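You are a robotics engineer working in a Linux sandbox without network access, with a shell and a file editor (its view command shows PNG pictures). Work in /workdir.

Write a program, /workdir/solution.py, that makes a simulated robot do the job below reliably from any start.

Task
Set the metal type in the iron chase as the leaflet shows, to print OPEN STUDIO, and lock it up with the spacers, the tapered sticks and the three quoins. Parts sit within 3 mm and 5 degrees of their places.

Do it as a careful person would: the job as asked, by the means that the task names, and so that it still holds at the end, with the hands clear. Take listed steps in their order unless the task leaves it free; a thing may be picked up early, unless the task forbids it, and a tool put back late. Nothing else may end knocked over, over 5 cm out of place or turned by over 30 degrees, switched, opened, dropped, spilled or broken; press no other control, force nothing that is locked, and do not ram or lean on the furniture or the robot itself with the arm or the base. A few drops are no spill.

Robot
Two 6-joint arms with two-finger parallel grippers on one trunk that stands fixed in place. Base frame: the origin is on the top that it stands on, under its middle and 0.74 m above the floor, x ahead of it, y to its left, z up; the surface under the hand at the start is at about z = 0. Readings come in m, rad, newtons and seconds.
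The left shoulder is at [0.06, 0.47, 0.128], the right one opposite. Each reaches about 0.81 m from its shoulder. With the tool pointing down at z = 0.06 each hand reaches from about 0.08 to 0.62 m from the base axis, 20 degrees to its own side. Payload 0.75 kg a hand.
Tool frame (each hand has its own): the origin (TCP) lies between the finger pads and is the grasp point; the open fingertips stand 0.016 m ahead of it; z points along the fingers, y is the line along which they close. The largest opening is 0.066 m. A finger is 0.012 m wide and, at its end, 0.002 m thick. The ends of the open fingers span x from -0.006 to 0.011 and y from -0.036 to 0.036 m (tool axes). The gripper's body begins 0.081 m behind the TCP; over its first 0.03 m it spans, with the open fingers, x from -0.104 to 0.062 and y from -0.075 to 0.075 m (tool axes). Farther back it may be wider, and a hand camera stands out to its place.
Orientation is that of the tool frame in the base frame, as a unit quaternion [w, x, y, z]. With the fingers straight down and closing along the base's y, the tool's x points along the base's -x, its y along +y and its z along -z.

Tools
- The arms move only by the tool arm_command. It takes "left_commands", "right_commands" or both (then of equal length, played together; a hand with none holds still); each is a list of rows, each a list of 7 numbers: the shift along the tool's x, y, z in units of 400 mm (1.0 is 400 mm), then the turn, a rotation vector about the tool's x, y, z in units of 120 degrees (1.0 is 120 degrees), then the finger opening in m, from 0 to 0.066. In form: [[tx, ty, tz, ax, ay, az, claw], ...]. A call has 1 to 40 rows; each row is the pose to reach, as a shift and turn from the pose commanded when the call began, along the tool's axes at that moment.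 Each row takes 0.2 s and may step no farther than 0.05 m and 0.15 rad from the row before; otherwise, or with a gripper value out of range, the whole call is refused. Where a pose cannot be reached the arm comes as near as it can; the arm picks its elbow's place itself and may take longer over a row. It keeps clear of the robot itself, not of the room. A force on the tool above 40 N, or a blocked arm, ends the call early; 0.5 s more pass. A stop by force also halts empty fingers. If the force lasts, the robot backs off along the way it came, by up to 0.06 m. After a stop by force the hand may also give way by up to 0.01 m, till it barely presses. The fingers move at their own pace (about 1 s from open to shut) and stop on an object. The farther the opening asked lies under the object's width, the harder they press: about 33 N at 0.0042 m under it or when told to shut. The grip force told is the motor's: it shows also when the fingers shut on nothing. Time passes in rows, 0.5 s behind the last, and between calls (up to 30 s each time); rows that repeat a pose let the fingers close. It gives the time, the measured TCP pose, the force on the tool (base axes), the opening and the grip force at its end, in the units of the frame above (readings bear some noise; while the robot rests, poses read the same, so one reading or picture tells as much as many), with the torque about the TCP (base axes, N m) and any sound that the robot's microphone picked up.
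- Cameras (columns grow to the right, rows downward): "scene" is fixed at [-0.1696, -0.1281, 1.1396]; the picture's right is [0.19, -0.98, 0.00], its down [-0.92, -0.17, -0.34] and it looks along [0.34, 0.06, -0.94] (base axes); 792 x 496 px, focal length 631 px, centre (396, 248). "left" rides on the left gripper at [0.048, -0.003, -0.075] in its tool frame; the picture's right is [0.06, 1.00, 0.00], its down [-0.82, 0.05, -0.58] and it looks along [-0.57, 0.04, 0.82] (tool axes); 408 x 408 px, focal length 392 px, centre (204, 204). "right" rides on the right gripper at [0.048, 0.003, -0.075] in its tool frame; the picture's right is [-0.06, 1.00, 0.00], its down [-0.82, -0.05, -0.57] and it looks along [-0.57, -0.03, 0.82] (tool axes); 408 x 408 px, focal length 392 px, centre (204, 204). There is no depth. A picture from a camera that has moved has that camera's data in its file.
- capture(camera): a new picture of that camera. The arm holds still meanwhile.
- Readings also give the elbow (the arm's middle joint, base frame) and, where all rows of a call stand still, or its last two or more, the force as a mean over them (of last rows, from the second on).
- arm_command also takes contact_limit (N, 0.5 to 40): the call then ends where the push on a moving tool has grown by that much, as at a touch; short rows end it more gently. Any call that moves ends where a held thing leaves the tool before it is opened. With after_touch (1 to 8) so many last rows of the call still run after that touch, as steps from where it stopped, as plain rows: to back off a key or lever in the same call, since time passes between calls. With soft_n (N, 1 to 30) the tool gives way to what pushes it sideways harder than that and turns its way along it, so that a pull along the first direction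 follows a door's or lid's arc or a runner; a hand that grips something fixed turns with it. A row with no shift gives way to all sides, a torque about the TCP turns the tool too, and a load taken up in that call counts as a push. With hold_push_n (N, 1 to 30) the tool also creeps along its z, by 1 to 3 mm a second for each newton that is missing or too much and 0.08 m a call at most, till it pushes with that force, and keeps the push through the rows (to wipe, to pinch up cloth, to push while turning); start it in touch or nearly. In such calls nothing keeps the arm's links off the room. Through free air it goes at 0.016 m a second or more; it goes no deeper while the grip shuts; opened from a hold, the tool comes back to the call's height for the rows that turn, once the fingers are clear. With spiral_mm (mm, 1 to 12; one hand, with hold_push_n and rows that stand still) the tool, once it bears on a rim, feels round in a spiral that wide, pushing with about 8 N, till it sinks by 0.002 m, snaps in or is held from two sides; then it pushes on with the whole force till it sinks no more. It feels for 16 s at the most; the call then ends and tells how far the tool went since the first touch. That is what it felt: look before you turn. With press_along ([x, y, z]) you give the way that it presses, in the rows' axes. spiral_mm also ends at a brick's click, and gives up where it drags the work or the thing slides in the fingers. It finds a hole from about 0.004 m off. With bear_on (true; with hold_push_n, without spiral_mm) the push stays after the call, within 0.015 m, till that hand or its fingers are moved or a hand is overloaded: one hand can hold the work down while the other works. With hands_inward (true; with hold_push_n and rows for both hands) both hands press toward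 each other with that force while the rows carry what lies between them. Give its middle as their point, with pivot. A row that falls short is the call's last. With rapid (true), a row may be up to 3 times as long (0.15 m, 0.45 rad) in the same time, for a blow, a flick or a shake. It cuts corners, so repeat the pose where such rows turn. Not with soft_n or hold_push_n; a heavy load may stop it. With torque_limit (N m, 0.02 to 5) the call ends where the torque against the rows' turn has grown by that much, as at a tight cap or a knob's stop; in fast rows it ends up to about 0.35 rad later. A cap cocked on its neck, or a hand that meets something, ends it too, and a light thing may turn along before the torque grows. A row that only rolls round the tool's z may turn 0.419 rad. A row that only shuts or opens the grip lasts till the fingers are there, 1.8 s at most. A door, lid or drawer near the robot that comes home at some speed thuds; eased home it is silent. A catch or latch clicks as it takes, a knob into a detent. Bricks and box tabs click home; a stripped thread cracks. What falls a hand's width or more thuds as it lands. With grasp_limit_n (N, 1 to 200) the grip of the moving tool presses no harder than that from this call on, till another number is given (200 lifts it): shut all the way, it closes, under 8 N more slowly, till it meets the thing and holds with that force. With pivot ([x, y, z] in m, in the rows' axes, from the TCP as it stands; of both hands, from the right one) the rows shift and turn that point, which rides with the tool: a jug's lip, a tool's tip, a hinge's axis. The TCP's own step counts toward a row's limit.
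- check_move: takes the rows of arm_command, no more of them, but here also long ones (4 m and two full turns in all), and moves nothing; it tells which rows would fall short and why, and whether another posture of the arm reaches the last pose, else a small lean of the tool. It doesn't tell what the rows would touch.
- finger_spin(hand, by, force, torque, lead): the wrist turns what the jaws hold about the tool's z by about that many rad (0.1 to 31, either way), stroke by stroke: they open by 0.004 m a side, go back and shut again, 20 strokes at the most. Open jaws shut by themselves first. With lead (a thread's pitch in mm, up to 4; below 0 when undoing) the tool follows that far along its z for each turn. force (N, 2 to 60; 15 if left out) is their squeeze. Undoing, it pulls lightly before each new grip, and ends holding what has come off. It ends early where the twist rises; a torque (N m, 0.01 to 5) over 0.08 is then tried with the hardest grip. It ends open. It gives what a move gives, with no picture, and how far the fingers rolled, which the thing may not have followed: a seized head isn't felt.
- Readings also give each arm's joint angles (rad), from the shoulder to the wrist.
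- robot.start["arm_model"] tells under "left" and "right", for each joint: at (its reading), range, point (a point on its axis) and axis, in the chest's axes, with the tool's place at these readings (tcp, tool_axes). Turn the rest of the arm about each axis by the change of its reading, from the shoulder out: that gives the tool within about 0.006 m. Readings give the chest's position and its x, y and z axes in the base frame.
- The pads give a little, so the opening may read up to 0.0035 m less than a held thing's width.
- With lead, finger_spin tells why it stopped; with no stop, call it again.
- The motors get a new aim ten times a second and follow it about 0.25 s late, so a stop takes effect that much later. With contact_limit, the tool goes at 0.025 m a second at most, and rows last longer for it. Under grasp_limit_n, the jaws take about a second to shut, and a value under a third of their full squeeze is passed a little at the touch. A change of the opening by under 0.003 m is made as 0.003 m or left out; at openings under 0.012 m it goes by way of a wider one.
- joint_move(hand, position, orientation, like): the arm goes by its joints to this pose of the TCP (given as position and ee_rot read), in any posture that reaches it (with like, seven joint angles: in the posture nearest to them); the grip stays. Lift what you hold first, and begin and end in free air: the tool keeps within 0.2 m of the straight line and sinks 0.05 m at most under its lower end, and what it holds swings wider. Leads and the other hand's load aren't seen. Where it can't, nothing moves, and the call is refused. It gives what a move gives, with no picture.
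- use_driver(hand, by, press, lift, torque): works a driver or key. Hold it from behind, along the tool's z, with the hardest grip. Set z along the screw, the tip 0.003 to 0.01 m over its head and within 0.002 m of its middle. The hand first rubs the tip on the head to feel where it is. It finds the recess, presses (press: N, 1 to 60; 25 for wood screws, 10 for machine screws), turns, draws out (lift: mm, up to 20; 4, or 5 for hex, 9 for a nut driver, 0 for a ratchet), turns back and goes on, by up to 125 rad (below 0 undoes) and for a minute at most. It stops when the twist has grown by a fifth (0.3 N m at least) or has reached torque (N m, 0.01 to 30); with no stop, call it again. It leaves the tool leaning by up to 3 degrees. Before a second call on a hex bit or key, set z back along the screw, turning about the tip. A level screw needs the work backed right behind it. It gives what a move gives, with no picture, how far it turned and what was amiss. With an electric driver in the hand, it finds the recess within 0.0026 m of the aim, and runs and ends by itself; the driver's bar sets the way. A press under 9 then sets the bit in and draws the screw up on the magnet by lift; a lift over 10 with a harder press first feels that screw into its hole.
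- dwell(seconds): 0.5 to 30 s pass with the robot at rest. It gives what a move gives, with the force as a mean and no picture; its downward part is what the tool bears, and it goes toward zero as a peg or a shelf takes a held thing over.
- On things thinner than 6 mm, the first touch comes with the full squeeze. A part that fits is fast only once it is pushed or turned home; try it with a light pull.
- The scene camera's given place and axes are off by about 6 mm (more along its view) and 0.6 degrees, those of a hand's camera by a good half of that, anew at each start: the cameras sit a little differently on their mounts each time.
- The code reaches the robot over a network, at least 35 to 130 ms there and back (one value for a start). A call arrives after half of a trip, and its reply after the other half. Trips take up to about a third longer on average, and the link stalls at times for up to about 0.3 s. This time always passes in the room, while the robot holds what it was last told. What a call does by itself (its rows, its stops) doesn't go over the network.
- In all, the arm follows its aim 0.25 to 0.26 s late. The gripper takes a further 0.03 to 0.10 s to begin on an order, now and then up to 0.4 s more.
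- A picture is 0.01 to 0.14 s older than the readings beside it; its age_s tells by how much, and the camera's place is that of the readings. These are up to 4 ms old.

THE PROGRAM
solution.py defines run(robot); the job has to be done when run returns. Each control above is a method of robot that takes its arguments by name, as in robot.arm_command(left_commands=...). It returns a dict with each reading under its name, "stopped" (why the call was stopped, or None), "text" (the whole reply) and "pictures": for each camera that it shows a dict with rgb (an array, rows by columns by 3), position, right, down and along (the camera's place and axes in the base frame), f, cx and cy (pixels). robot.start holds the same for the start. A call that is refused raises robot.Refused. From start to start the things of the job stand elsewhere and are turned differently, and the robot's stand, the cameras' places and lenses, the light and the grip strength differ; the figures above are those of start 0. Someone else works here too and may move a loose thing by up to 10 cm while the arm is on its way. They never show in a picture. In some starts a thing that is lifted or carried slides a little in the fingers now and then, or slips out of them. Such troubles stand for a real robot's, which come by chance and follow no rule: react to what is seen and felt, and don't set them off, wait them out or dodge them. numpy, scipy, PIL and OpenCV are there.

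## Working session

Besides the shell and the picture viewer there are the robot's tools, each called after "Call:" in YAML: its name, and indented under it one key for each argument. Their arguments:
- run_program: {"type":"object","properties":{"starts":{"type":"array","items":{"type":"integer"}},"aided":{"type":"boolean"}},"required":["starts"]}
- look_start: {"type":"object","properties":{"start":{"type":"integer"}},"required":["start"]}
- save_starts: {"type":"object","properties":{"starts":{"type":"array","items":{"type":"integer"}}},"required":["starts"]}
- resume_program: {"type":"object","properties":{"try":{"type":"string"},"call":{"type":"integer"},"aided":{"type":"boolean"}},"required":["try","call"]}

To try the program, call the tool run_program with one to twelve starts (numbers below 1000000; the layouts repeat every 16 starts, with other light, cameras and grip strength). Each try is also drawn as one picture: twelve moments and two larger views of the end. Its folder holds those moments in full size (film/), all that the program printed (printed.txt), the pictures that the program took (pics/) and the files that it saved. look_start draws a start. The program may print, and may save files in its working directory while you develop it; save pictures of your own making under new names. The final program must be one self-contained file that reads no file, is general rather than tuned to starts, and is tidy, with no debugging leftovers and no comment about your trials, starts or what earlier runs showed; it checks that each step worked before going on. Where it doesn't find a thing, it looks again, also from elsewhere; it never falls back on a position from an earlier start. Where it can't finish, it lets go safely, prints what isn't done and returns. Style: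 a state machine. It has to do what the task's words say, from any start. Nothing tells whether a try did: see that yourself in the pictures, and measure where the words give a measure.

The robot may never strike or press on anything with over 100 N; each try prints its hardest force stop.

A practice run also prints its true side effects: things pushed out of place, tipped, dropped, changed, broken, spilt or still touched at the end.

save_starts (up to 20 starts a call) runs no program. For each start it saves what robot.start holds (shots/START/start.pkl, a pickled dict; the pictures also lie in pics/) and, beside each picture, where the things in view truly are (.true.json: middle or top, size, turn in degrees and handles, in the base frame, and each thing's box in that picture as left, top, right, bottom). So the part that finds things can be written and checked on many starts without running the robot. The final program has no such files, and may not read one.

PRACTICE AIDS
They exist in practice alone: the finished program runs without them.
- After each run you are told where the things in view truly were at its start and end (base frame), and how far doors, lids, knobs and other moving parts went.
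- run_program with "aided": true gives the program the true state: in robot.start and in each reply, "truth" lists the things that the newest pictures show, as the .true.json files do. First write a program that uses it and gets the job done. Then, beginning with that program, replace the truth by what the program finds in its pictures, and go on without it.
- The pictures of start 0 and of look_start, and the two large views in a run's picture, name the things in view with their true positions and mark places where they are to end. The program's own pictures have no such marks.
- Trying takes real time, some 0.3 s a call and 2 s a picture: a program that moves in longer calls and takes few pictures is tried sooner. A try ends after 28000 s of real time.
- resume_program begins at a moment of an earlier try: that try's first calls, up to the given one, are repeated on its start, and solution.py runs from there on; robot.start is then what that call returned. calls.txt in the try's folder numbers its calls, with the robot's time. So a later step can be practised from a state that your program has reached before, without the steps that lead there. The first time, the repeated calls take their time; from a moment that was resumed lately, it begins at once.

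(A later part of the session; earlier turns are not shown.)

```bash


def rim_points(part, pose):
    return carry(pose, at_height(cut_up(part.shape.outline, 3 * MM)[0][:, 0], part.shape.height / 2))


def nearby(solids, points, distance):
    return solids[plane_gaps(points, solids).max(-1).min(0) < distance]


def finger_gap(tool, opening, solids):
    return gap_to(carry(tool, finger_points(opening)), solids).min()


@dataclass
class Grasp:
    """A way to hold a part: the tool's pose in the part's frame, and the width between the fingers."""
    hold: np.ndarray
    width: float
    cost: float

    def carrying(self, pose):
        """The tool's pose with the part lifted from this pose to the height at which it is carried."""
        return shift(z=CARRY_HEIGHT - pose[..., 2, 3]) @ pose @ self.hold

    def strain(self, bench, arm, pose):
        return np.maximum(bench.room.strain(arm, pose @ self.hold), bench.room.strain(arm, self.carrying(pose)))


def grasps(part):
    """Grasps across each pair of opposite sides, upright or leaning along those sides."""
    outline, normals = part.shape.outline, outward(part.shape.outline)
    found = []
    for side in range(4):
        across = normals[side] - normals[side - 2]
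        across /= norm(across)
        along = np.array([across[1], -across[0]])
        for off_middle in (0, -0.12, 0.12):
            point = centroid(outline) + off_middle * np.ptp(outline @ along) * along
            near, far = ((outline[k] - point) @ normals[k] / (across @ normals[k]) for k in (side, side - 2))
            if near - far > 0.045:
                continue
            for lean in span(40, 10) * DEG:
                tool = tool_pose(*point + across * (near + far) / 2, 5.5 * MM + 5 * MM * abs(np.sin(lean)),
                                 np.arctan2(along[1], along[0]), lean) @ inverse(FINGERTIPS)
                found.append(Grasp(tool, near - far, (lean / (22 * DEG)) ** 2 + 5 * abs(off_middle)))
    return found


def pick_opening(grasp, pose, solids):
    """How wide the fingers can be open around a part that lies at this pose, or None."""
    for spare in (16 * MM, 11 * MM, 7 * MM):
        if finger_gap(pose @ grasp.hold, grasp.width + spare, solids) > 2 * MM:
            return grasp.width + spare
    return None


def set_backs(part):
    """The shifts from its place at which a part may be put down, to be pushed home from there."""
    if part.wedge is None:
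        return at_height(grid(np.arange(24) * MM, np.arange(24) * MM), 0)
    return at_height(np.outer(np.arange(64) * MM, part.wedge), 0)


def landing(bench, part, grasp):
    """Where a part is lowered into the chase, where it is slid to and let go, and how far off that is."""
    place = bench.chase.pose @ part.place
    shifts = set_backs(part) @ place[:3, :3].T
    fingers = carry(place @ grasp.hold, finger_points(grasp.width + LET_GO))
    fingers, rim = fingers[fingers[:, 2] < Room.TALLEST_PART], rim_points(part, place)
    solids = nearby(bench.solids(part), np.r_[fingers, rim], norm(shifts).max() + 5 * MM)
    finger_gaps, part_gaps = (np.array([gap_to(points + step, solids).min() for step in shifts]) for points in (fingers, rim))
    lengths = np.abs(set_backs(part)).sum(1)
    rest = np.where((finger_gaps > 0.8 * MM) & (part_gaps > -1.5 * MM), lengths, np.inf)
    if np.isinf(rest.min()):
        return None
    room = np.minimum(np.minimum(finger_gaps + 0.5 * MM, part_gaps), 3.2 * MM)
    beyond = (np.abs(set_backs(part)) >= np.abs(set_backs(part)[rest.argmin()])).all(1)
    drop = np.argmax(np.where(beyond, room - 0.02 * lengths, -1))
    if room[drop] < 1.2 * MM:
        return None
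    return shift(*shifts[drop]) @ place, shift(*shifts[rest.argmin()]) @ place, rest.min() + 8 * (3.2 * MM - room[drop])


@dataclass
class Carry:
    """One trip of a part: into the chase, or to a stage on the table from which it can go on."""
    arm: Arm
    grasp: Grasp
    pose: np.ndarray
    cost: float
    stage: np.ndarray = None


def ways_to_pick(bench, part):
    solids, ways = bench.solids(part), []
    for pose in [part.pose] + [part.pose @ HALF_TURN] * part.reversible:
        for grasp in grasps(part):
            opening = pick_opening(grasp, pose, solids)
            for arm in bench.arms if opening else []:
                cost = grasp.strain(bench, arm, pose) + (grasp.width + 16 * MM - opening) / (9 * MM)
                if np.isfinite(cost):
                    ways.append(Carry(arm, grasp, pose, cost))
    return ways


def plan_carry(bench, part):
    """The best way to bring a part to the chase, directly if that goes well, else by way of a stage."""
    place, picks, known = bench.chase.pose @ part.place, ways_to_pick(bench, part), {}

    def best_endings(ways, count):
        """The cheapest of these ways to hold the part with which it can be put into the chase."""
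        ways = [(way.cost + way.grasp.cost + way.grasp.strain(bench, way.arm, place), way) for way in ways]
        endings = []
        for cost, way in sorted(ways, key=lambda item: item[0]):
            if np.isinf(cost) or (len(endings) >= count and cost + 0.5 > endings[count - 1].cost):
                break
            key = way.grasp.hold.tobytes()
            if key not in known:
                known[key] = landing(bench, part, way.grasp)
            if known[key]:
                detour = known[key][2] / (0.014 if part.wedge is None else 0.05)
                endings = sorted(endings + [replace(way, cost=cost + detour)], key=lambda way: way.cost)
        return endings[:count]

    direct = best_endings(picks, 1)
    if direct and direct[0].cost < 4:
        return direct[0]
    endings = best_endings([Carry(arm, grasp, place, 0) for arm in bench.arms for grasp in grasps(part)], 4)
    endings += best_endings([Carry(arm, grasp, place, 0) for arm in bench.arms for grasp in grasps(part)
                             if endings and arm is not endings[0].arm], 3)
    staged = plan_stage(bench, part, picks, endings)
    options = direct + ([replace(staged, cost=staged.cost + 2.5)] if staged else [])
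    if not options:
        raise Trouble(f'no way to bring the {part.name} to its place')
    return min(options, key=lambda way: way.cost)


def free_poses(bench, part):
    """Poses on the table with room all round the part."""
    x, y, yaw = grid(np.arange(0.06, 0.6, 0.015), np.arange(-0.42, 0.42, 0.015), np.arange(-180, 180, 30) * DEG).T
    cells = at_height(grid(np.arange(-0.1, 0.8, 0.004), np.arange(-0.6, 0.6, 0.004)), 5 * MM)
    gaps = np.minimum(gap_to(cells, bench.solids(part)), bench.room.distance(cells)).reshape(-1, 300).astype(np.float32)
    poses = level(x, y, yaw)
    rims = carry(poses, at_height(cut_up(part.shape.outline, 15 * MM)[0][:, 0], 0))
    return poses[sample(gaps, (rims[..., 1::-1] - (-0.6, -0.1)) / 0.004).min(1) > 0.02]


def plan_stage(bench, part, picks, endings):
    """The best first trip to a free spot of the table from which one of the endings can pick the part."""
    if not picks or not endings:
        return None
    stages = free_poses(bench, part)
    onward = np.min([way.cost + way.grasp.strain(bench, way.arm, stages) for way in endings], 0)
    stages, onward = stages[np.isfinite(onward)], onward[np.isfinite(onward)]
    options = []
    for arm in bench.arms if len(stages) else []:
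        own = sorted([way for way in picks if way.arm is arm], key=lambda way: way.cost + way.grasp.cost)
        for way in own[:4] + own[4:40:3]:
            costs = (way.cost + way.grasp.cost / 2 + way.grasp.strain(bench, arm, stages) + onward
                     + 2 * norm(stages[:, :2, 3] - bench.chase.pose[:2, 3]))
            options.append(replace(way, cost=costs.min(), stage=stages[costs.argmin()]))
    return min([way for way in options if np.isfinite(way.cost)], key=lambda way: way.cost, default=None)


@dataclass
class Push:
    """A straight stroke of the shut fingers."""
    arm: Arm
    start: np.ndarray
    end: np.ndarray
    cost: float


def pushing_tools(tippiness):
    """Tool poses (and their costs) that push along x with one side of the shut fingers, tips at the origin."""
    for yaw, flare in np.radians([(0, 20), (90, 24), (180, 11), (270, 24)]):
        for slope, roll in grid([flare, flare / 2, -3 * DEG], span(30, 15) * DEG):
            tool = turn(1, slope) @ turn(0, roll) @ turn(1, -flare) @ tool_pose(0, 0, 0, yaw) @ inverse(FINGERTIPS)
            yield tool, 8 * (1 + tool[2, 2]) + tippiness * max(slope, 0) / (20 * DEG) + abs(roll)


def plan_push(bench, arm, part, axis, distance):
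    """The best stroke that takes a part this far toward the white corner along an axis of the chase."""
    shape, solids = part.shape, bench.solids(part)
    heading = yaw_of(bench.chase.pose) + np.pi + axis * np.pi / 2
    way = np.array([np.cos(heading), np.sin(heading), 0])
    middle = carry(part.pose, at_height(centroid(shape.outline)[None], 0))[0]
    frame = level(*middle[:2], heading, FLOOR)
    sides = part.solids[0, :4]
    back = sides[np.argmin(sides[:, :3] @ way)]
    length, width = np.ptp(carry(inverse(frame) @ part.pose, at_height(shape.outline, 0)), axis=0)[:2]
    solids = nearby(solids, middle[None], shape.radius + distance + 0.06)
    fingers, options = finger_points(0), []
    for tool, cost in pushing_tools((shape.height / length) ** 2):
        points = carry(tool, fingers)
        for height, off_middle, run_up in grid([4.5 * MM, 8 * MM], [0, -0.12, 0.12, -0.25, 0.25], [4.5 * MM, 2.5 * MM]):
            lift = height - points[:, 2].min()
            low = points[points[:, 2] + lift < shape.height + 0.7 * MM]
            front = low[low[:, 0] > low[:, 0].max() - 0.5 * MM]
            placed = frame @ shift(0, off_middle * width - front[:, 1].mean(), lift)
            touch = shift(*way * ((carry(placed, low) @ back[:3] + back[3]) / -(back[:3] @ way)).min()) @ placed @ tool
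            options.append(Push(arm, shift(*-way * run_up) @ touch, shift(*way * distance) @ touch,
                                cost + 200 * height + 6 * abs(off_middle) - 300 * run_up + 0.45))
    starts, ends = np.array([push.start for push in options]), np.array([push.end for push in options])
    strains = np.max([bench.room.strain(arm, tools) for tools in (starts, ends, raised(starts), raised(ends))], 0)
    options = [replace(push, cost=push.cost + strain) for push, strain in zip(options, strains) if np.isfinite(strain)]
    best = None
    for push in sorted(options, key=lambda push: push.cost):
        if best and push.cost > best.cost:
            break
        gap = min(finger_gap(push.start, 0, solids) - 0.8 * MM, finger_gap(push.end, 0, solids))
        cost = push.cost + max(0, 2 * MM - gap) / MM
        if gap > 0 and (not best or cost < best.cost):
            best = replace(push, cost=cost)
    return best


EOF
cat > src/80_job.py <<'EOF'
# ---------------------------------------------------------------------------------------------
# The state machine. Each state is a method that returns the next one
# ---------------------------------------------------------------------------------------------

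class Job:
    HOME = 0.9 * MM
    NEAR_ENOUGH = 2.0 * MM

    def __init__(self, robot):
        self.bench = Bench(robot)
        self.done = []
        self.arm = self.bench.arms[0]
        self.part = self.carry = self.opening = None
        self.holding = False
        self.pushes = [0, 0]
        self.troubles = 0

    def run(self):
        state = self.survey
        while state:
            try:
                state = state()
            except Trouble as trouble:
                print(f'Trouble: {trouble}.')
                self.troubles += 1
                state = self.recover if self.troubles < 4 else None

    def survey(self):
        """Calibrates the arms, and finds the leaflet, the chase and the parts."""
        bench = self.bench
        views = [view for arm in bench.arms for view in bench.survey(arm)]
        calibrate(bench.arms, views)
        leaflet, _ = find_leaflet(views)
        if leaflet is not None:
            bench.room.set_leaflet(leaflet)
        search([bench.chase] + bench.parts, views, TABLE, [0], bench.solids())
        missing = [thing for thing in [bench.chase] + bench.parts if thing.pose is None]
        if missing:
            print('missing', [thing.name for thing in missing])
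            seen = np.any([coverage(view.arm, view.tool, TABLE_CELLS, 40) for view in views], 0)
            views += list(bench.scan(1.0 - seen, 0.17))
            search(missing, views, TABLE, [0], bench.solids())
        return self.choose

    def choose(self):
        """Takes up the next part of the leaflet, and decides what it needs."""
        bench = self.bench
        part = next((part for part in bench.parts if part not in self.done), None)
        if part is None:
            return self.finish
        if part is not self.part:
            self.part, self.pushes = part, [0, 0]
        if any(thing.pose is None for thing in [bench.chase] + bench.parts):
            return self.seek
        if self.in_lane(part):
            return self.inspect
        self.carry = plan_carry(bench, part)
        self.arm, part.pose = self.carry.arm, self.carry.pose
        note('plan', part.name, self.carry)
        return self.pick

    def offset(self, part):
        """How far each corner of a part lies from its place, in the chase's axes."""
        corners = at_height(part.shape.outline, 0)
        return (carry(inverse(self.bench.chase.pose) @ part.pose, corners) - carry(part.place, corners))[:, :2]

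    def in_lane(self, part):
        """Whether a part lies where pushes can bring it home."""
        if not self.bench.in_chase(part):
            return False
        if part.reversible and abs(yaw_of(inverse(self.bench.chase.pose) @ part.pose)) > np.pi / 2:
            part.pose = part.pose @ HALF_TURN
        askew = abs(yaw_of(inverse(self.bench.chase.pose) @ part.pose))
        return askew < 15 * DEG and norm(set_backs(part)[:, :2] - self.offset(part).mean(0)).min() < 6 * MM

    def seek(self):
        """Looks for the things that are not where they were."""
        bench = self.bench
        missing = [thing for thing in [bench.chase] + bench.parts if thing.pose is None]
        views = list(bench.scan(np.ones(len(TABLE_CELLS)), 0.19))
        search(missing, views, TABLE, [0, FLOOR], bench.solids())
        if any(thing.pose is None for thing in missing):
            raise Trouble('not found: ' + ', '.join(thing.name for thing in missing if thing.pose is None))
        return self.choose

    def pick(self):
        bench, arm, part, grasp = self.bench, self.arm, self.part, self.carry.grasp
        bench.travel(arm, raised(part.pose @ grasp.hold, 0.055), WIDE_OPEN)
        if not bench.measure(part, arm.look(), 5 * MM):
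            part.pose = None
            return self.choose
        opening = pick_opening(grasp, part.pose, bench.solids(part))
        if opening is None or np.isinf(grasp.strain(bench, arm, part.pose)):
            return self.choose
        tool = part.pose @ grasp.hold
        arm.glide(raised(tool, 0.037), opening=opening)
        arm.trim(1.2 * MM, 3 * MM)
        stopped = arm.glide(tool, contact_limit=20)
        if stopped:
            raise Trouble(f'the fingers met something over the {part.name}: {stopped}')
        arm.trim(1.5 * MM, 1.5 * MM)
        arm.grip(0)
        note('grip', arm, grasp.width)
        if abs(arm.width + MM - grasp.width) > 3.5 * MM:
            arm.grip(opening)
            raise Trouble(f'the {part.name} was not gripped')
        held = inverse(arm.pose) @ part.pose
        held[1, 3] = inverse(grasp.hold)[1, 3]
        self.carry.grasp = replace(grasp, hold=inverse(held))
        self.holding = True
        return self.bring

    def bring(self):
        """Lifts the part, carries it over its goal and measures how it lies in the fingers."""
        bench, arm, part, grasp = self.bench, self.arm, self.part, self.carry.grasp
        if arm.glide(shift(z=CARRY_HEIGHT - part.pose[2, 3]) @ arm.goal):
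            raise Trouble(f'the {part.name} could not be lifted')
        stage = self.carry.stage
        drop = landing(bench, part, grasp)[0] if stage is None else stage
        middles = np.linspace(-1, 1, 7)[:, None] * np.diag(np.ptp(part.shape.outline, axis=0) / 2).max(0) * (
            np.ptp(part.shape.outline, axis=0) == np.ptp(part.shape.outline, axis=0).max())
        load = np.c_[carry(inverse(grasp.hold), at_height(middles, part.shape.height / 2)), np.full(7, 0.016)]
        bench.travel(arm, grasp.carrying(drop), load=load)
        view = arm.look()
        closing = np.abs(grasp.hold[:3, 1]).round()
        reach = np.r_[(1 - closing) * 5 * MM, closing * min(8 * MM / part.shape.radius, 14 * DEG)]
        expected = view.tool @ inverse(grasp.hold)
        fit = fit_shape(part.shape, expected, [view], NO_SOLIDS, reach,
                        np.r_[2 * MM, 2 * MM, 2 * MM, 2 * DEG, 2 * DEG, 4 * DEG] + reach / 2)
        note('held', fit, expected)
        if fit.score > 0.45:
            self.carry.grasp = replace(grasp, hold=inverse(fit.pose) @ view.tool)
        part.pose = view.tool @ inverse(self.carry.grasp.hold)
        if stage is None and not bench.measure_chase(view):
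            raise Trouble('the chase is not where it was')
        return self.put_down

    def put_down(self):
        bench, arm, part, grasp = self.bench, self.arm, self.part, self.carry.grasp
        drop, rest, _ = landing(bench, part, grasp) if self.carry.stage is None else [self.carry.stage] * 3
        arm.glide(shift(z=0.036 - drop[2, 3]) @ drop @ grasp.hold)
        arm.trim(0.9 * MM, 3 * MM)
        note('over', arm)
        stopped = arm.glide(shift(z=2 * MM) @ drop @ grasp.hold, contact_limit=20)
        note('down', arm)
        if stopped or arm.miss[2] < -6 * MM:
            raise Trouble(f'the {part.name} met something on its way down: {stopped}')
        arm.glide(shift(z=1 * MM) @ rest @ grasp.hold, step=5 * MM)
        note('slid', arm)
        arm.grip(grasp.width + LET_GO)
        self.holding, part.pose = False, rest
        arm.glide(raised(arm.goal))
        return self.inspect if self.carry.stage is None else self.choose

    def inspect(self):
        """Measures the part in the chase, and decides whether it needs a push."""
        bench, part = self.bench, self.part
        for arm in sorted(bench.arms, key=lambda arm: arm is not self.arm):
            tool = bench.close_up(arm, part)
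            if tool is not None:
                break
        else:
            raise Trouble(f'the {part.name} cannot be seen in the chase')
        self.arm = arm
        bench.travel(arm, tool, WIDE_OPEN)
        view = arm.look()
        if not bench.measure_chase(view):
            raise Trouble('the chase is not where it was')
        if not bench.measure(part, view, 5 * MM):
            part.pose = None
            return self.choose
        note('offset', self.offset(part))
        return self.push if self.in_lane(part) else self.choose

    def push(self):
        bench, part = self.bench, self.part
        offset = self.offset(part)
        axes = [0, 1] if part.wedge is None else [int(np.argmax(part.wedge))]
        lags = offset.max(0) if part.wedge is None else offset.mean(0)
        axes = [axis for axis in axes if lags[axis] > (self.HOME if self.pushes[axis] < 2 else self.NEAR_ENOUGH)]
        if not axes:
            self.done.append(part)
            return self.choose
        axis = max(axes, key=lambda axis: lags[axis])
        if self.pushes[axis] >= 5:
            raise Trouble(f'the {part.name} does not go home')
        distance = offset.mean(0)[axis] + (1.5 + self.pushes[axis]) * MM
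        plans = [plan_push(bench, arm, part, axis, distance) for arm in bench.arms]
        push = min(filter(None, plans), key=lambda push: push.cost + 2 * (push.arm is not self.arm), default=None)
        if push is None:
            raise Trouble(f'no room to push the {part.name}')
        arm = self.arm = push.arm
        self.pushes[axis] += 1
        note('push', axis, distance, push)
        bench.travel(arm, raised(push.start, 0.04), 0)
        arm.trim(0.9 * MM, 3 * MM)
        stopped = arm.glide(push.start, contact_limit=20)
        note('behind', arm)
        if stopped or arm.miss[2] < -5 * MM:
            raise Trouble(f'the fingers met something behind the {part.name}: {stopped}')
        arm.glide(push.end, step=4 * MM)
        note('pushed', arm)
        way = (push.end - push.start)[:3, 3] / norm((push.end - push.start)[:3, 3])
        arm.glide(shift(*-way * (3 * MM + max(0, arm.miss @ way))) @ push.end)
        arm.glide(raised(arm.goal))
        moved = np.zeros(3)
        moved[axis] = -offset.mean(0)[axis]
        part.pose = shift(*bench.chase.pose[:3, :3] @ moved) @ part.pose
        return self.inspect

    def recover(self):
        if self.holding:
            return None
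        self.arm.glide(raised(self.arm.goal))
        return self.choose

    def finish(self):
        for arm in self.bench.arms:
            self.bench.park(arm)
        return None


def run(robot):
    Job(robot).run()
EOF
python3 - <<'EOF'
p='src/10_base.py'; s=open(p).read()
s=s.replace("from dataclasses import dataclass, field","from dataclasses import dataclass, replace"); open(p,'w').write(s)
p='src/52_parts.py'; s=open(p).read()
s=s.replace("""    reversible: bool = False
    pose""","""    reversible: bool = False
    wedge: tuple = None
    pose""")
s=s.replace('''    """A thing of the job. Its place is given in the chase's frame, its pose in the base frame."""''','''    """A thing of the job. Its place is given in the chase's frame, its pose in the base frame.

    A reversible part may go in turned by half a turn. A quoin's wedge is the way out of its slot.
    """''')
s=s.replace("reversible=False, glyph=()):","reversible=False, glyph=(), wedge=None):").replace("FLOOR), reversible)","FLOOR), reversible, wedge)")
s=s.replace("20, GREEN)","20, GREEN, wedge=(1, -1 / 16))").replace("20, RED)","20, RED, wedge=(-1 / 16, 1))").replace("20, BLUE)","20, BLUE, wedge=(-1 / 16, 1))")
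open(p,'w').write(s)
EOF
cat > dev/hook.py <<'EOF'


# ======== development hook ========
import pickle as _pickle, time as _time
np.set_printoptions(precision=1, suppress=True, linewidth=200)
REC = []
FITS = []
_LOG = open('log.txt', 'w')
class _Rec:
    def __init__(s, robot):
        s._r = robot; s.Refused = robot.Refused; s.start = robot.start; REC.append(('start', {}, robot.start))
    def __getattr__(s, name):
        def call(**kw):
            try: r = getattr(s._r, name)(**kw)
            except s.Refused as e:
                REC.append((name, kw, ('refused', str(e)))); note('REFUSED', name, str(e)); raise
            REC.append((name, kw, r))
            if r.get('stopped'): note('STOPPED', r['stopped'])
            return r
        return call
def note(*items):
    out = []
    for k, a in enumerate(items):
        if isinstance(a, Fit):
            e = unscrew(inverse(items[k + 1]) @ a.pose)
            out.append(f'b{a.body:.2f} m{a.mark:.2f} d{e[:3] / MM}{e[3:] / DEG} sd{(a.doubt[:3] / MM).max():.2f}')
            FITS.append((len(REC) - 1, items[0], a, items[k + 1]))
        elif isinstance(a, Arm): out.append(f'{a.hand[0]} miss{a.miss / MM} F{a.force} w{a.width / MM:.1f}')
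        elif isinstance(a, Carry):
            g = a.grasp; out.append(f'{a.arm.hand} cost{a.cost:.1f} w{g.width / MM:.0f} lean{np.degrees(np.arccos(-g.hold[2, 2])):.0f} ' + ('' if a.stage is None else f'stage{a.stage[:2, 3] / MM}'))
        elif isinstance(a, Push): out.append(f'{a.arm.hand} cost{a.cost:.1f} lean{np.degrees(np.arccos(-a.start[2, 2])):.0f} face{(a.end - a.start)[:3, 3] @ a.start[:3, :3] / MM} way{(a.end - a.start)[:2, 3] / MM}')
        elif isinstance(a, np.ndarray) and a.shape == (4, 4): pass
        elif isinstance(a, np.ndarray) and a.shape == (4, 2): out.append(f'mean{a.mean(0) / MM} max{a.max(0) / MM}')
        elif isinstance(a, float): out.append(f'{a:.4g}')
        else: out.append(str(a))
    print(len(REC) - 1, *out, file=_LOG, flush=True)
_print = print
def print(*a, **k):
    _print(*a, **k)
    if not k: note('PRINT', *a)
_Job = Job
class Job(_Job):
    def __init__(s, robot):
        super().__init__(robot); global JOB; JOB = s
_run = run
def run(robot):
    t = _time.time()
    try: (globals().get('experiment') or _run)(_Rec(robot))
    finally:
        _pickle.dump(dict(rec=REC, fits=[(n, k, (f.pose, f.body, f.mark), p) for n, k, f, p in FITS],
                          errors=[a.kinematics.errors for a in JOB.bench.arms], wood=[a.wood for a in JOB.bench.arms],
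                          poses=[p.pose for p in [JOB.bench.chase] + JOB.bench.parts], leaflet=JOB.bench.room.leaflet), open('rec.pkl', 'wb'))
        print('real %.0f s, cpu %.0f s, done %d' % (_time.time() - t, _time.process_time(), len(JOB.done)))
EOF
./build.sh dev/hook.py
cat > dev/plantest.py <<'EOF'
import sys,time,pickle; sys.path.insert(0,'/workdir/dev'); sys.path.insert(0,'/workdir')
import lib; lib.note=lambda *a:None
from replay import *
def dry(bench):
    for part in bench.parts:
        t=time.time(); out=[]
        try:
            for k in range(3):
                c=plan_carry(bench,part); g=c.grasp; part.pose=c.pose
                out.append(f'{c.arm.hand[0]} c{c.cost:.1f} w{g.width/MM:.0f} l{np.degrees(np.arccos(-g.hold[2,2])):.0f}')
                if c.stage is None: break
                part.pose=c.stage; out.append(f'stage{(c.stage[:2,3]/MM).round()}')
            drop,rest,_=landing(bench,part,g); place=bench.chase.pose@part.place
            d,r=[(inverse(place)@x)[:2,3] for x in (drop,rest)]; out.append(f'drop{(d/MM).round()} rest{(r/MM).round()}'); part.pose=rest
            for axis in np.argsort(-r):
                if r[axis]>0.9*MM:
                    ps=[plan_push(bench,a,part,axis,r[axis]+1.5*MM) for a in bench.arms]
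                    out.append('push%d '%axis+'/'.join('-' if p is None else f'{p.cost:.1f}' for p in ps)); r[axis]=0; part.pose=place@shift(*r)
            part.pose=place; out.append('see '+''.join('-' if bench.close_up(a,part) is None else a.hand[0] for a in bench.arms))
        except Trouble as e: out.append(str(e)); part.pose=bench.chase.pose@part.place
        print(part.name[:11].ljust(11),' '.join(out),f'{time.time()-t:.1f}s')
if __name__=='__main__':
    path=sys.argv[1]
    arms,views,d=loadcal(path); views=views[:28]
    b=Bench(arms[0].robot); b.arms=arms; b.room.set_leaflet(find_leaflet(views)[0])
    f=search([b.chase]+b.parts,views,TABLE,[0],b.solids())
    for k in ('short spacer','long spacer','thin strip','short stick','long stick'): print(k,[round(a,2) for a,_,_ in f[k]])
    dry(b)
EOF
python3 dev/plantest.py runs/008_start0
```

```text
1725 solution.py
short spacer [np.float64(0.77), np.float64(0.92), np.float64(0.74)]
long spacer [np.float64(0.9), np.float64(0.58), np.float64(0.54)]
thin strip [np.float64(0.7), np.float64(0.68), np.float64(0.66)]
short stick [np.float64(0.39), np.float64(0.55), np.float64(0.34)]
long stick [np.float64(0.83), np.float64(0.34), np.float64(0.43)]
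short space r c1.8 w17 l10 drop[ 4. 13.] rest[-0. 11.] push1 0.2/0.6 see lr 0.7s
long spacer r c0.7 w17 l0 drop[12.  4.] rest[10.  0.] push0 0.2/0.2 see lr 0.9s
star block  l c0.7 w22 l0 drop[ 4. 12.] rest[ 0. 10.] push1 0.3/0.5 see lr 1.8s
N block     l c0.7 w42 l0 drop[12.  4.] rest[10. -0.] push0 0.1/0.1 see lr 1.8s
E block     l c0.7 w42 l0 drop[12.  4.] rest[10.  0.] push0 0.1/0.1 see lr 1.2s
P block     l c0.8 w42 l0 drop[12.  4.] rest[10. -0.] push0 0.1/0.1 see lr 1.0s
O block     l c1.1 w42 l10 drop[13.  4.] rest[11.  1.] push0 0.1/0.1 push1 2.2/0.2 see lr 1.5s
star block  l c1.7 w42 l10 drop[13.  7.] rest[11.  4.] push0 0.6/0.1 push1 -/0.2 see lr 1.3s
thin strip  r c0.9 w8 l0 drop[14.  4.] rest[12. -0.] push0 0.2/0.2 see lr 1.1s
O block     l c0.7 w29 l0 drop[ 4. 12.] rest[-0. 10.] push1 0.2/0.4 see lr 2.2s
I block     r c0.9 w15 l0 drop[ 4. 14.] rest[ 0. 12.] push1 0.4/0.6 see lr 2.0s
D block     l c0.7 w42 l0 drop[12.  4.] rest[10.  0.] push0 0.1/0.1 see lr 1.8s
U block     l c0.7 w42 l0 drop[12.  4.] rest[10.  0.] push0 0.1/0.1 see lr 1.3s
T block     l c0.8 w42 l0 drop[12.  4.] rest[10. -0.] push0 0.1/0.1 see lr 1.2s
S block     l c0.9 w42 l10 drop[13.  4.] rest[10.  0.] push0 0.2/0.1 see lr 0.8sTraceback (most recent call last):
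  File "/workdir/dev/plantest.py", line 28, in <module>
    dry(b)
    ~~~^^^
  File "/workdir/dev/plantest.py", line 9, in dry
    c=plan_carry(bench,part); g=c.grasp; part.pose=c.pose
  File "/workdir/lib.py", line 1339, in plan_carry
    place, picks, known = bench.chase.pose @ part.place, ways_to_pick(bench, part), {}
                                                         ~~~~~~~~~~~~^^^^^^^^^^^^^
  File "/workdir/lib.py", line 1327, in ways_to_pick
    for pose in [part.pose] + [part.pose @ HALF_TURN] * part.reversible:
                               ~~~~~~~~~~^~~~~~~~~~~
ValueError: matmul: Input operand 0 does not have enough dimensions (has 0, gufunc core with signature (n?,k),(k,m?)->(n?,m?) requires 1)
```

```bash
cd /workdir && cat build.sh && wc -l src/*.py dev/*.py && cat src/10_base.py src/20_kin.py src/30_grip.py
```

```text
#!/bin/bash
# usage: build.sh [dev files...]
cd /workdir; cat src/*.py > lib.py; cat lib.py "$@" > solution.py; python3 -m py_compile solution.py; wc -l solution.py
  106 src/10_base.py
   74 src/20_kin.py
   34 src/30_grip.py
   77 src/40_view.py
  104 src/45_calib.py
   88 src/50_shapes.py
  104 src/52_parts.py
   87 src/55_room.py
  100 src/56_fit.py
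  168 src/57_search.py
  125 src/60_arm.py
  151 src/70_survey.py
  230 src/75_plan.py
  224 src/80_job.py
   37 dev/e4.py
   26 dev/fake.py
   53 dev/hook.py
   50 dev/meas.py
   28 dev/plantest.py
    7 dev/recal.py
   34 dev/replay.py
 1907 total
"""Sets the type for OPEN STUDIO in the iron chase and locks it up with sticks and quoins.

The job is a state machine (class Job). The arms first survey the table and calibrate themselves
on its grain. Each part is then found, picked, put down beside its place, pushed home and
measured, in the order of the leaflet. Lengths are in metres and angles in radians.
"""

import itertools
from dataclasses import dataclass, replace

import cv2
import numpy as np
from scipy.ndimage import maximum_filter1d
from scipy.spatial.transform import Rotation

MM = 0.001
DEG = np.pi / 180


class Trouble(Exception):
    """A step could not be done as it was planned."""


# ---------------------------------------------------------------------------------------------
# Poses: 4 x 4 matrices, single or stacked
# ---------------------------------------------------------------------------------------------

def turn(axis, angle):
    """The pose that turns about the x (0), y (1) or z (2) axis."""
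    angle = np.asarray(angle, float)
    pose = np.zeros(angle.shape + (4, 4))
    a, b = (axis + 1) % 3, (axis + 2) % 3
    pose[..., axis, axis] = pose[..., 3, 3] = 1
    pose[..., a, a] = pose[..., b, b] = np.cos(angle)
    pose[..., b, a] = np.sin(angle)
    pose[..., a, b] = -np.sin(angle)
    return pose


def shift(x=0.0, y=0.0, z=0.0):
    x, y, z = np.broadcast_arrays(x, y, z)
    pose = turn(2, np.zeros(x.shape))
    pose[..., :3, 3] = np.stack([x, y, z], -1)
    return pose


def level(x, y, yaw, z=0.0):
    return shift(x, y, z) @ turn(2, yaw)


def screw(twist):
    """The pose given by a shift (first three numbers) and a rotation vector (last three)."""
    twist = np.asarray(twist, float)
    pose = shift(twist[..., 0], twist[..., 1], twist[..., 2])
    pose[..., :3, :3] = Rotation.from_rotvec(twist[..., 3:]).as_matrix()
    return pose


def unscrew(pose):
    return np.concatenate([pose[..., :3, 3], Rotation.from_matrix(pose[..., :3, :3]).as_rotvec()], -1)


def inverse(pose):
    back = np.zeros_like(pose)
    back[..., :3, :3] = np.swapaxes(pose[..., :3, :3], -1, -2)
    back[..., :3, 3] = -np.einsum('...ij,...j->...i', back[..., :3, :3], pose[..., :3, 3])
    back[..., 3, 3] = 1
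    return back


def carry(pose, points):
    """Points (n x 3) moved by a pose, or by each of a stack of poses."""
    return points @ np.swapaxes(pose[..., :3, :3], -1, -2) + pose[..., None, :3, 3]


def yaw_of(pose):
    return np.arctan2(pose[..., 1, 0], pose[..., 0, 0])


def wrap(angle):
    return (angle + np.pi) % (2 * np.pi) - np.pi


def norm(vectors):
    return np.linalg.norm(vectors, axis=-1)


def grid(*axes):
    """Every combination of the given values, one to a row."""
    return np.stack(np.meshgrid(*axes, indexing='ij'), -1).reshape(-1, len(axes))


def span(reach, step):
    """Values from -reach to reach."""
    count = int(round(reach / step))
    return np.arange(-count, count + 1) * step


DOWN = turn(1, np.pi)


def tool_pose(x, y, z, yaw, pitch=0.0, roll=0.0):
    """A tool that points down, turned by yaw and leaning by pitch and roll."""
    return level(x, y, yaw, z) @ turn(1, pitch) @ turn(0, roll) @ DOWN


# ---------------------------------------------------------------------------------------------
# Kinematics. Joints: waist, shoulder, elbow, forearm roll, wrist pitch, wrist roll
# ---------------------------------------------------------------------------------------------

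UPPER_ARM, UPPER_ARM_BEND, FOREARM, WRIST_TO_TCP = 0.30585, 0.19595, 0.3, 0.1998
JOINT_LOW = np.array([-2.4, -1.2, 0.42, -1.3, 0.3, -2.86])
JOINT_HIGH = np.array([2.4, 1.15, 2.9, 1.3, 2.08, 2.86])


class Kinematics:
    """One arm's geometry, and what has been learnt of how its readings are off."""

    # Joint offsets (6), shift and turn of the foot (6), shift and turn of the camera (6).
    SPREAD = np.r_[np.array([2, 1.5, 1.5, 5, 3, 5]) * DEG, [2 * MM] * 3, 0.4 * DEG, 0.4 * DEG, 1e-6,
                   [4 * MM] * 3, [0.4 * DEG] * 3]

    def __init__(self, shoulder, mount):
        self.shoulder = np.asarray(shoulder, float)
        self.given_mount = mount
        self.adopt(np.zeros(len(self.SPREAD)))

    def adopt(self, errors):
        self.errors = errors
        self.offsets = errors[:6]
        self.foot = shift(*self.shoulder) @ screw(errors[6:12]) @ shift(*-self.shoulder)
        self.mount = shift(*errors[12:15]) @ self.given_mount @ screw(np.r_[0, 0, 0, errors[15:18]])

    def read_pose(self, joints):
        """The tool's pose as the robot reckons it from these joints."""
        q = np.moveaxis(joints, -1, 0)
        return (shift(*self.shoulder) @ turn(2, q[0]) @ turn(1, q[1] + UPPER_ARM_BEND) @ shift(z=UPPER_ARM)
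                @ turn(1, q[2] - UPPER_ARM_BEND) @ shift(z=FOREARM)
                @ turn(2, q[3]) @ turn(1, q[4]) @ turn(2, q[5]) @ shift(z=WRIST_TO_TCP))

    def read_joints(self, pose):
        """The inverse of read_pose; NaN where the pose is out of reach."""
        wrist = pose[..., :3, 3] - WRIST_TO_TCP * pose[..., :3, 2] - self.shoulder
        out, reach = norm(wrist[..., :2]), norm(wrist)
        with np.errstate(invalid='ignore'):
            bend = np.arccos((reach ** 2 - UPPER_ARM ** 2 - FOREARM ** 2) / (2 * UPPER_ARM * FOREARM))
        waist = np.arctan2(wrist[..., 1], wrist[..., 0])
        lean = np.arctan2(out, wrist[..., 2]) - np.arctan2(FOREARM * np.sin(bend), UPPER_ARM + FOREARM * np.cos(bend))
        rest = turn(1, -lean - bend) @ turn(2, -waist) @ pose
        return np.stack([waist, lean - UPPER_ARM_BEND, bend + UPPER_ARM_BEND,
                         np.arctan2(rest[..., 1, 2], rest[..., 0, 2]),
                         np.arccos(np.clip(rest[..., 2, 2], -1, 1)),
                         np.arctan2(rest[..., 2, 1], -rest[..., 2, 0])], -1)

    def pose(self, joints):
        """Where the tool truly is at these joint readings."""
        return self.foot @ self.read_pose(joints + self.offsets)

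    def joints(self, pose):
        """The joint readings at which the tool is truly at this pose."""
        return self.read_joints(inverse(self.foot) @ pose) - self.offsets

    def reaches(self, pose):
        joints = self.joints(pose)
        both = np.stack([joints, joints + self.offsets])
        return np.all((both > JOINT_LOW) & (both < JOINT_HIGH), axis=(0, -1))

    def polar(self, pose):
        """Bearing, radius, height, yaw against the bearing, pitch and roll of a tool pose."""
        away = pose[:2, 3] - self.shoulder[:2]
        bearing = np.arctan2(away[1], away[0])
        yaw, pitch, roll = Rotation.from_matrix((pose @ DOWN)[:3, :3]).as_euler('ZYX')
        return np.array([bearing, norm(away), pose[2, 3], wrap(yaw - bearing), pitch, roll])

    def from_polar(self, polar):
        bearing, radius, z, yaw, pitch, roll = np.moveaxis(polar, -1, 0)
        return tool_pose(self.shoulder[0] + radius * np.cos(bearing), self.shoulder[1] + radius * np.sin(bearing),
                         z, bearing + yaw, pitch, roll)


# ---------------------------------------------------------------------------------------------
# The gripper's shape, in the tool frame
# ---------------------------------------------------------------------------------------------

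WIDE_OPEN = 0.066
FINGERTIPS = shift(3.6 * MM, 0, 16 * MM)
# Cuts through a finger: height over its tip, its x from and to, its y (beyond the tip's inner face) from and to.
FINGER_CUTS = np.array([[0, -1.4, 8.6, 0, 1.6], [48, -19.2, 17.7, 5, 23.2], [53, -21, 28, 5.5, 26],
                        [74, -28, 31, 7.5, 27]]) * MM
# Balls that hold the hand: x, y, z, radius.
BODY_BALLS = np.array([
    [0, 0, -0.095, 0.04], [0.012, 0.058, -0.095, 0.027], [-0.012, 0.058, -0.095, 0.027],
    [0.012, -0.058, -0.095, 0.027], [-0.012, -0.058, -0.095, 0.027], [0.052, 0, -0.08, 0.016],
    [-0.088, 0, -0.125, 0.036], [-0.05, 0, -0.14, 0.025], [0, 0, -0.15, 0.04], [0, 0, -0.2, 0.045]])
HAND_BALLS = np.r_[BODY_BALLS, [[0, 0.04, -0.05, 0.028], [0, -0.04, -0.05, 0.028],
                                [0.002, 0.034, -0.005, 0.014], [0.002, -0.034, -0.005, 0.014]]]


def finger_corners(side, opening):
    """The four corners of each cut through a finger (cuts x 4 x 3)."""
    return np.array([[(x, side * (opening / 2 + y), FINGERTIPS[2, 3] - height)
                      for x, y in ((x0, y0), (x1, y0), (x1, y1), (x0, y1))] for height, x0, x1, y0, y1 in FINGER_CUTS])


def finger_points(opening):
    """Points all over the lower parts of both fingers."""
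    points = []
    for side in (-1, 1):
        tip, root = finger_corners(side, opening)[:2]
        cuts = tip + (root - tip) * np.r_[np.linspace(0, 0.56, 19), 0.65, 0.75, 0.87, 1][:, None, None]
        points += [cuts, (cuts + np.roll(cuts, 1, 1)) / 2]
    return np.concatenate(points).reshape(-1, 3)
```

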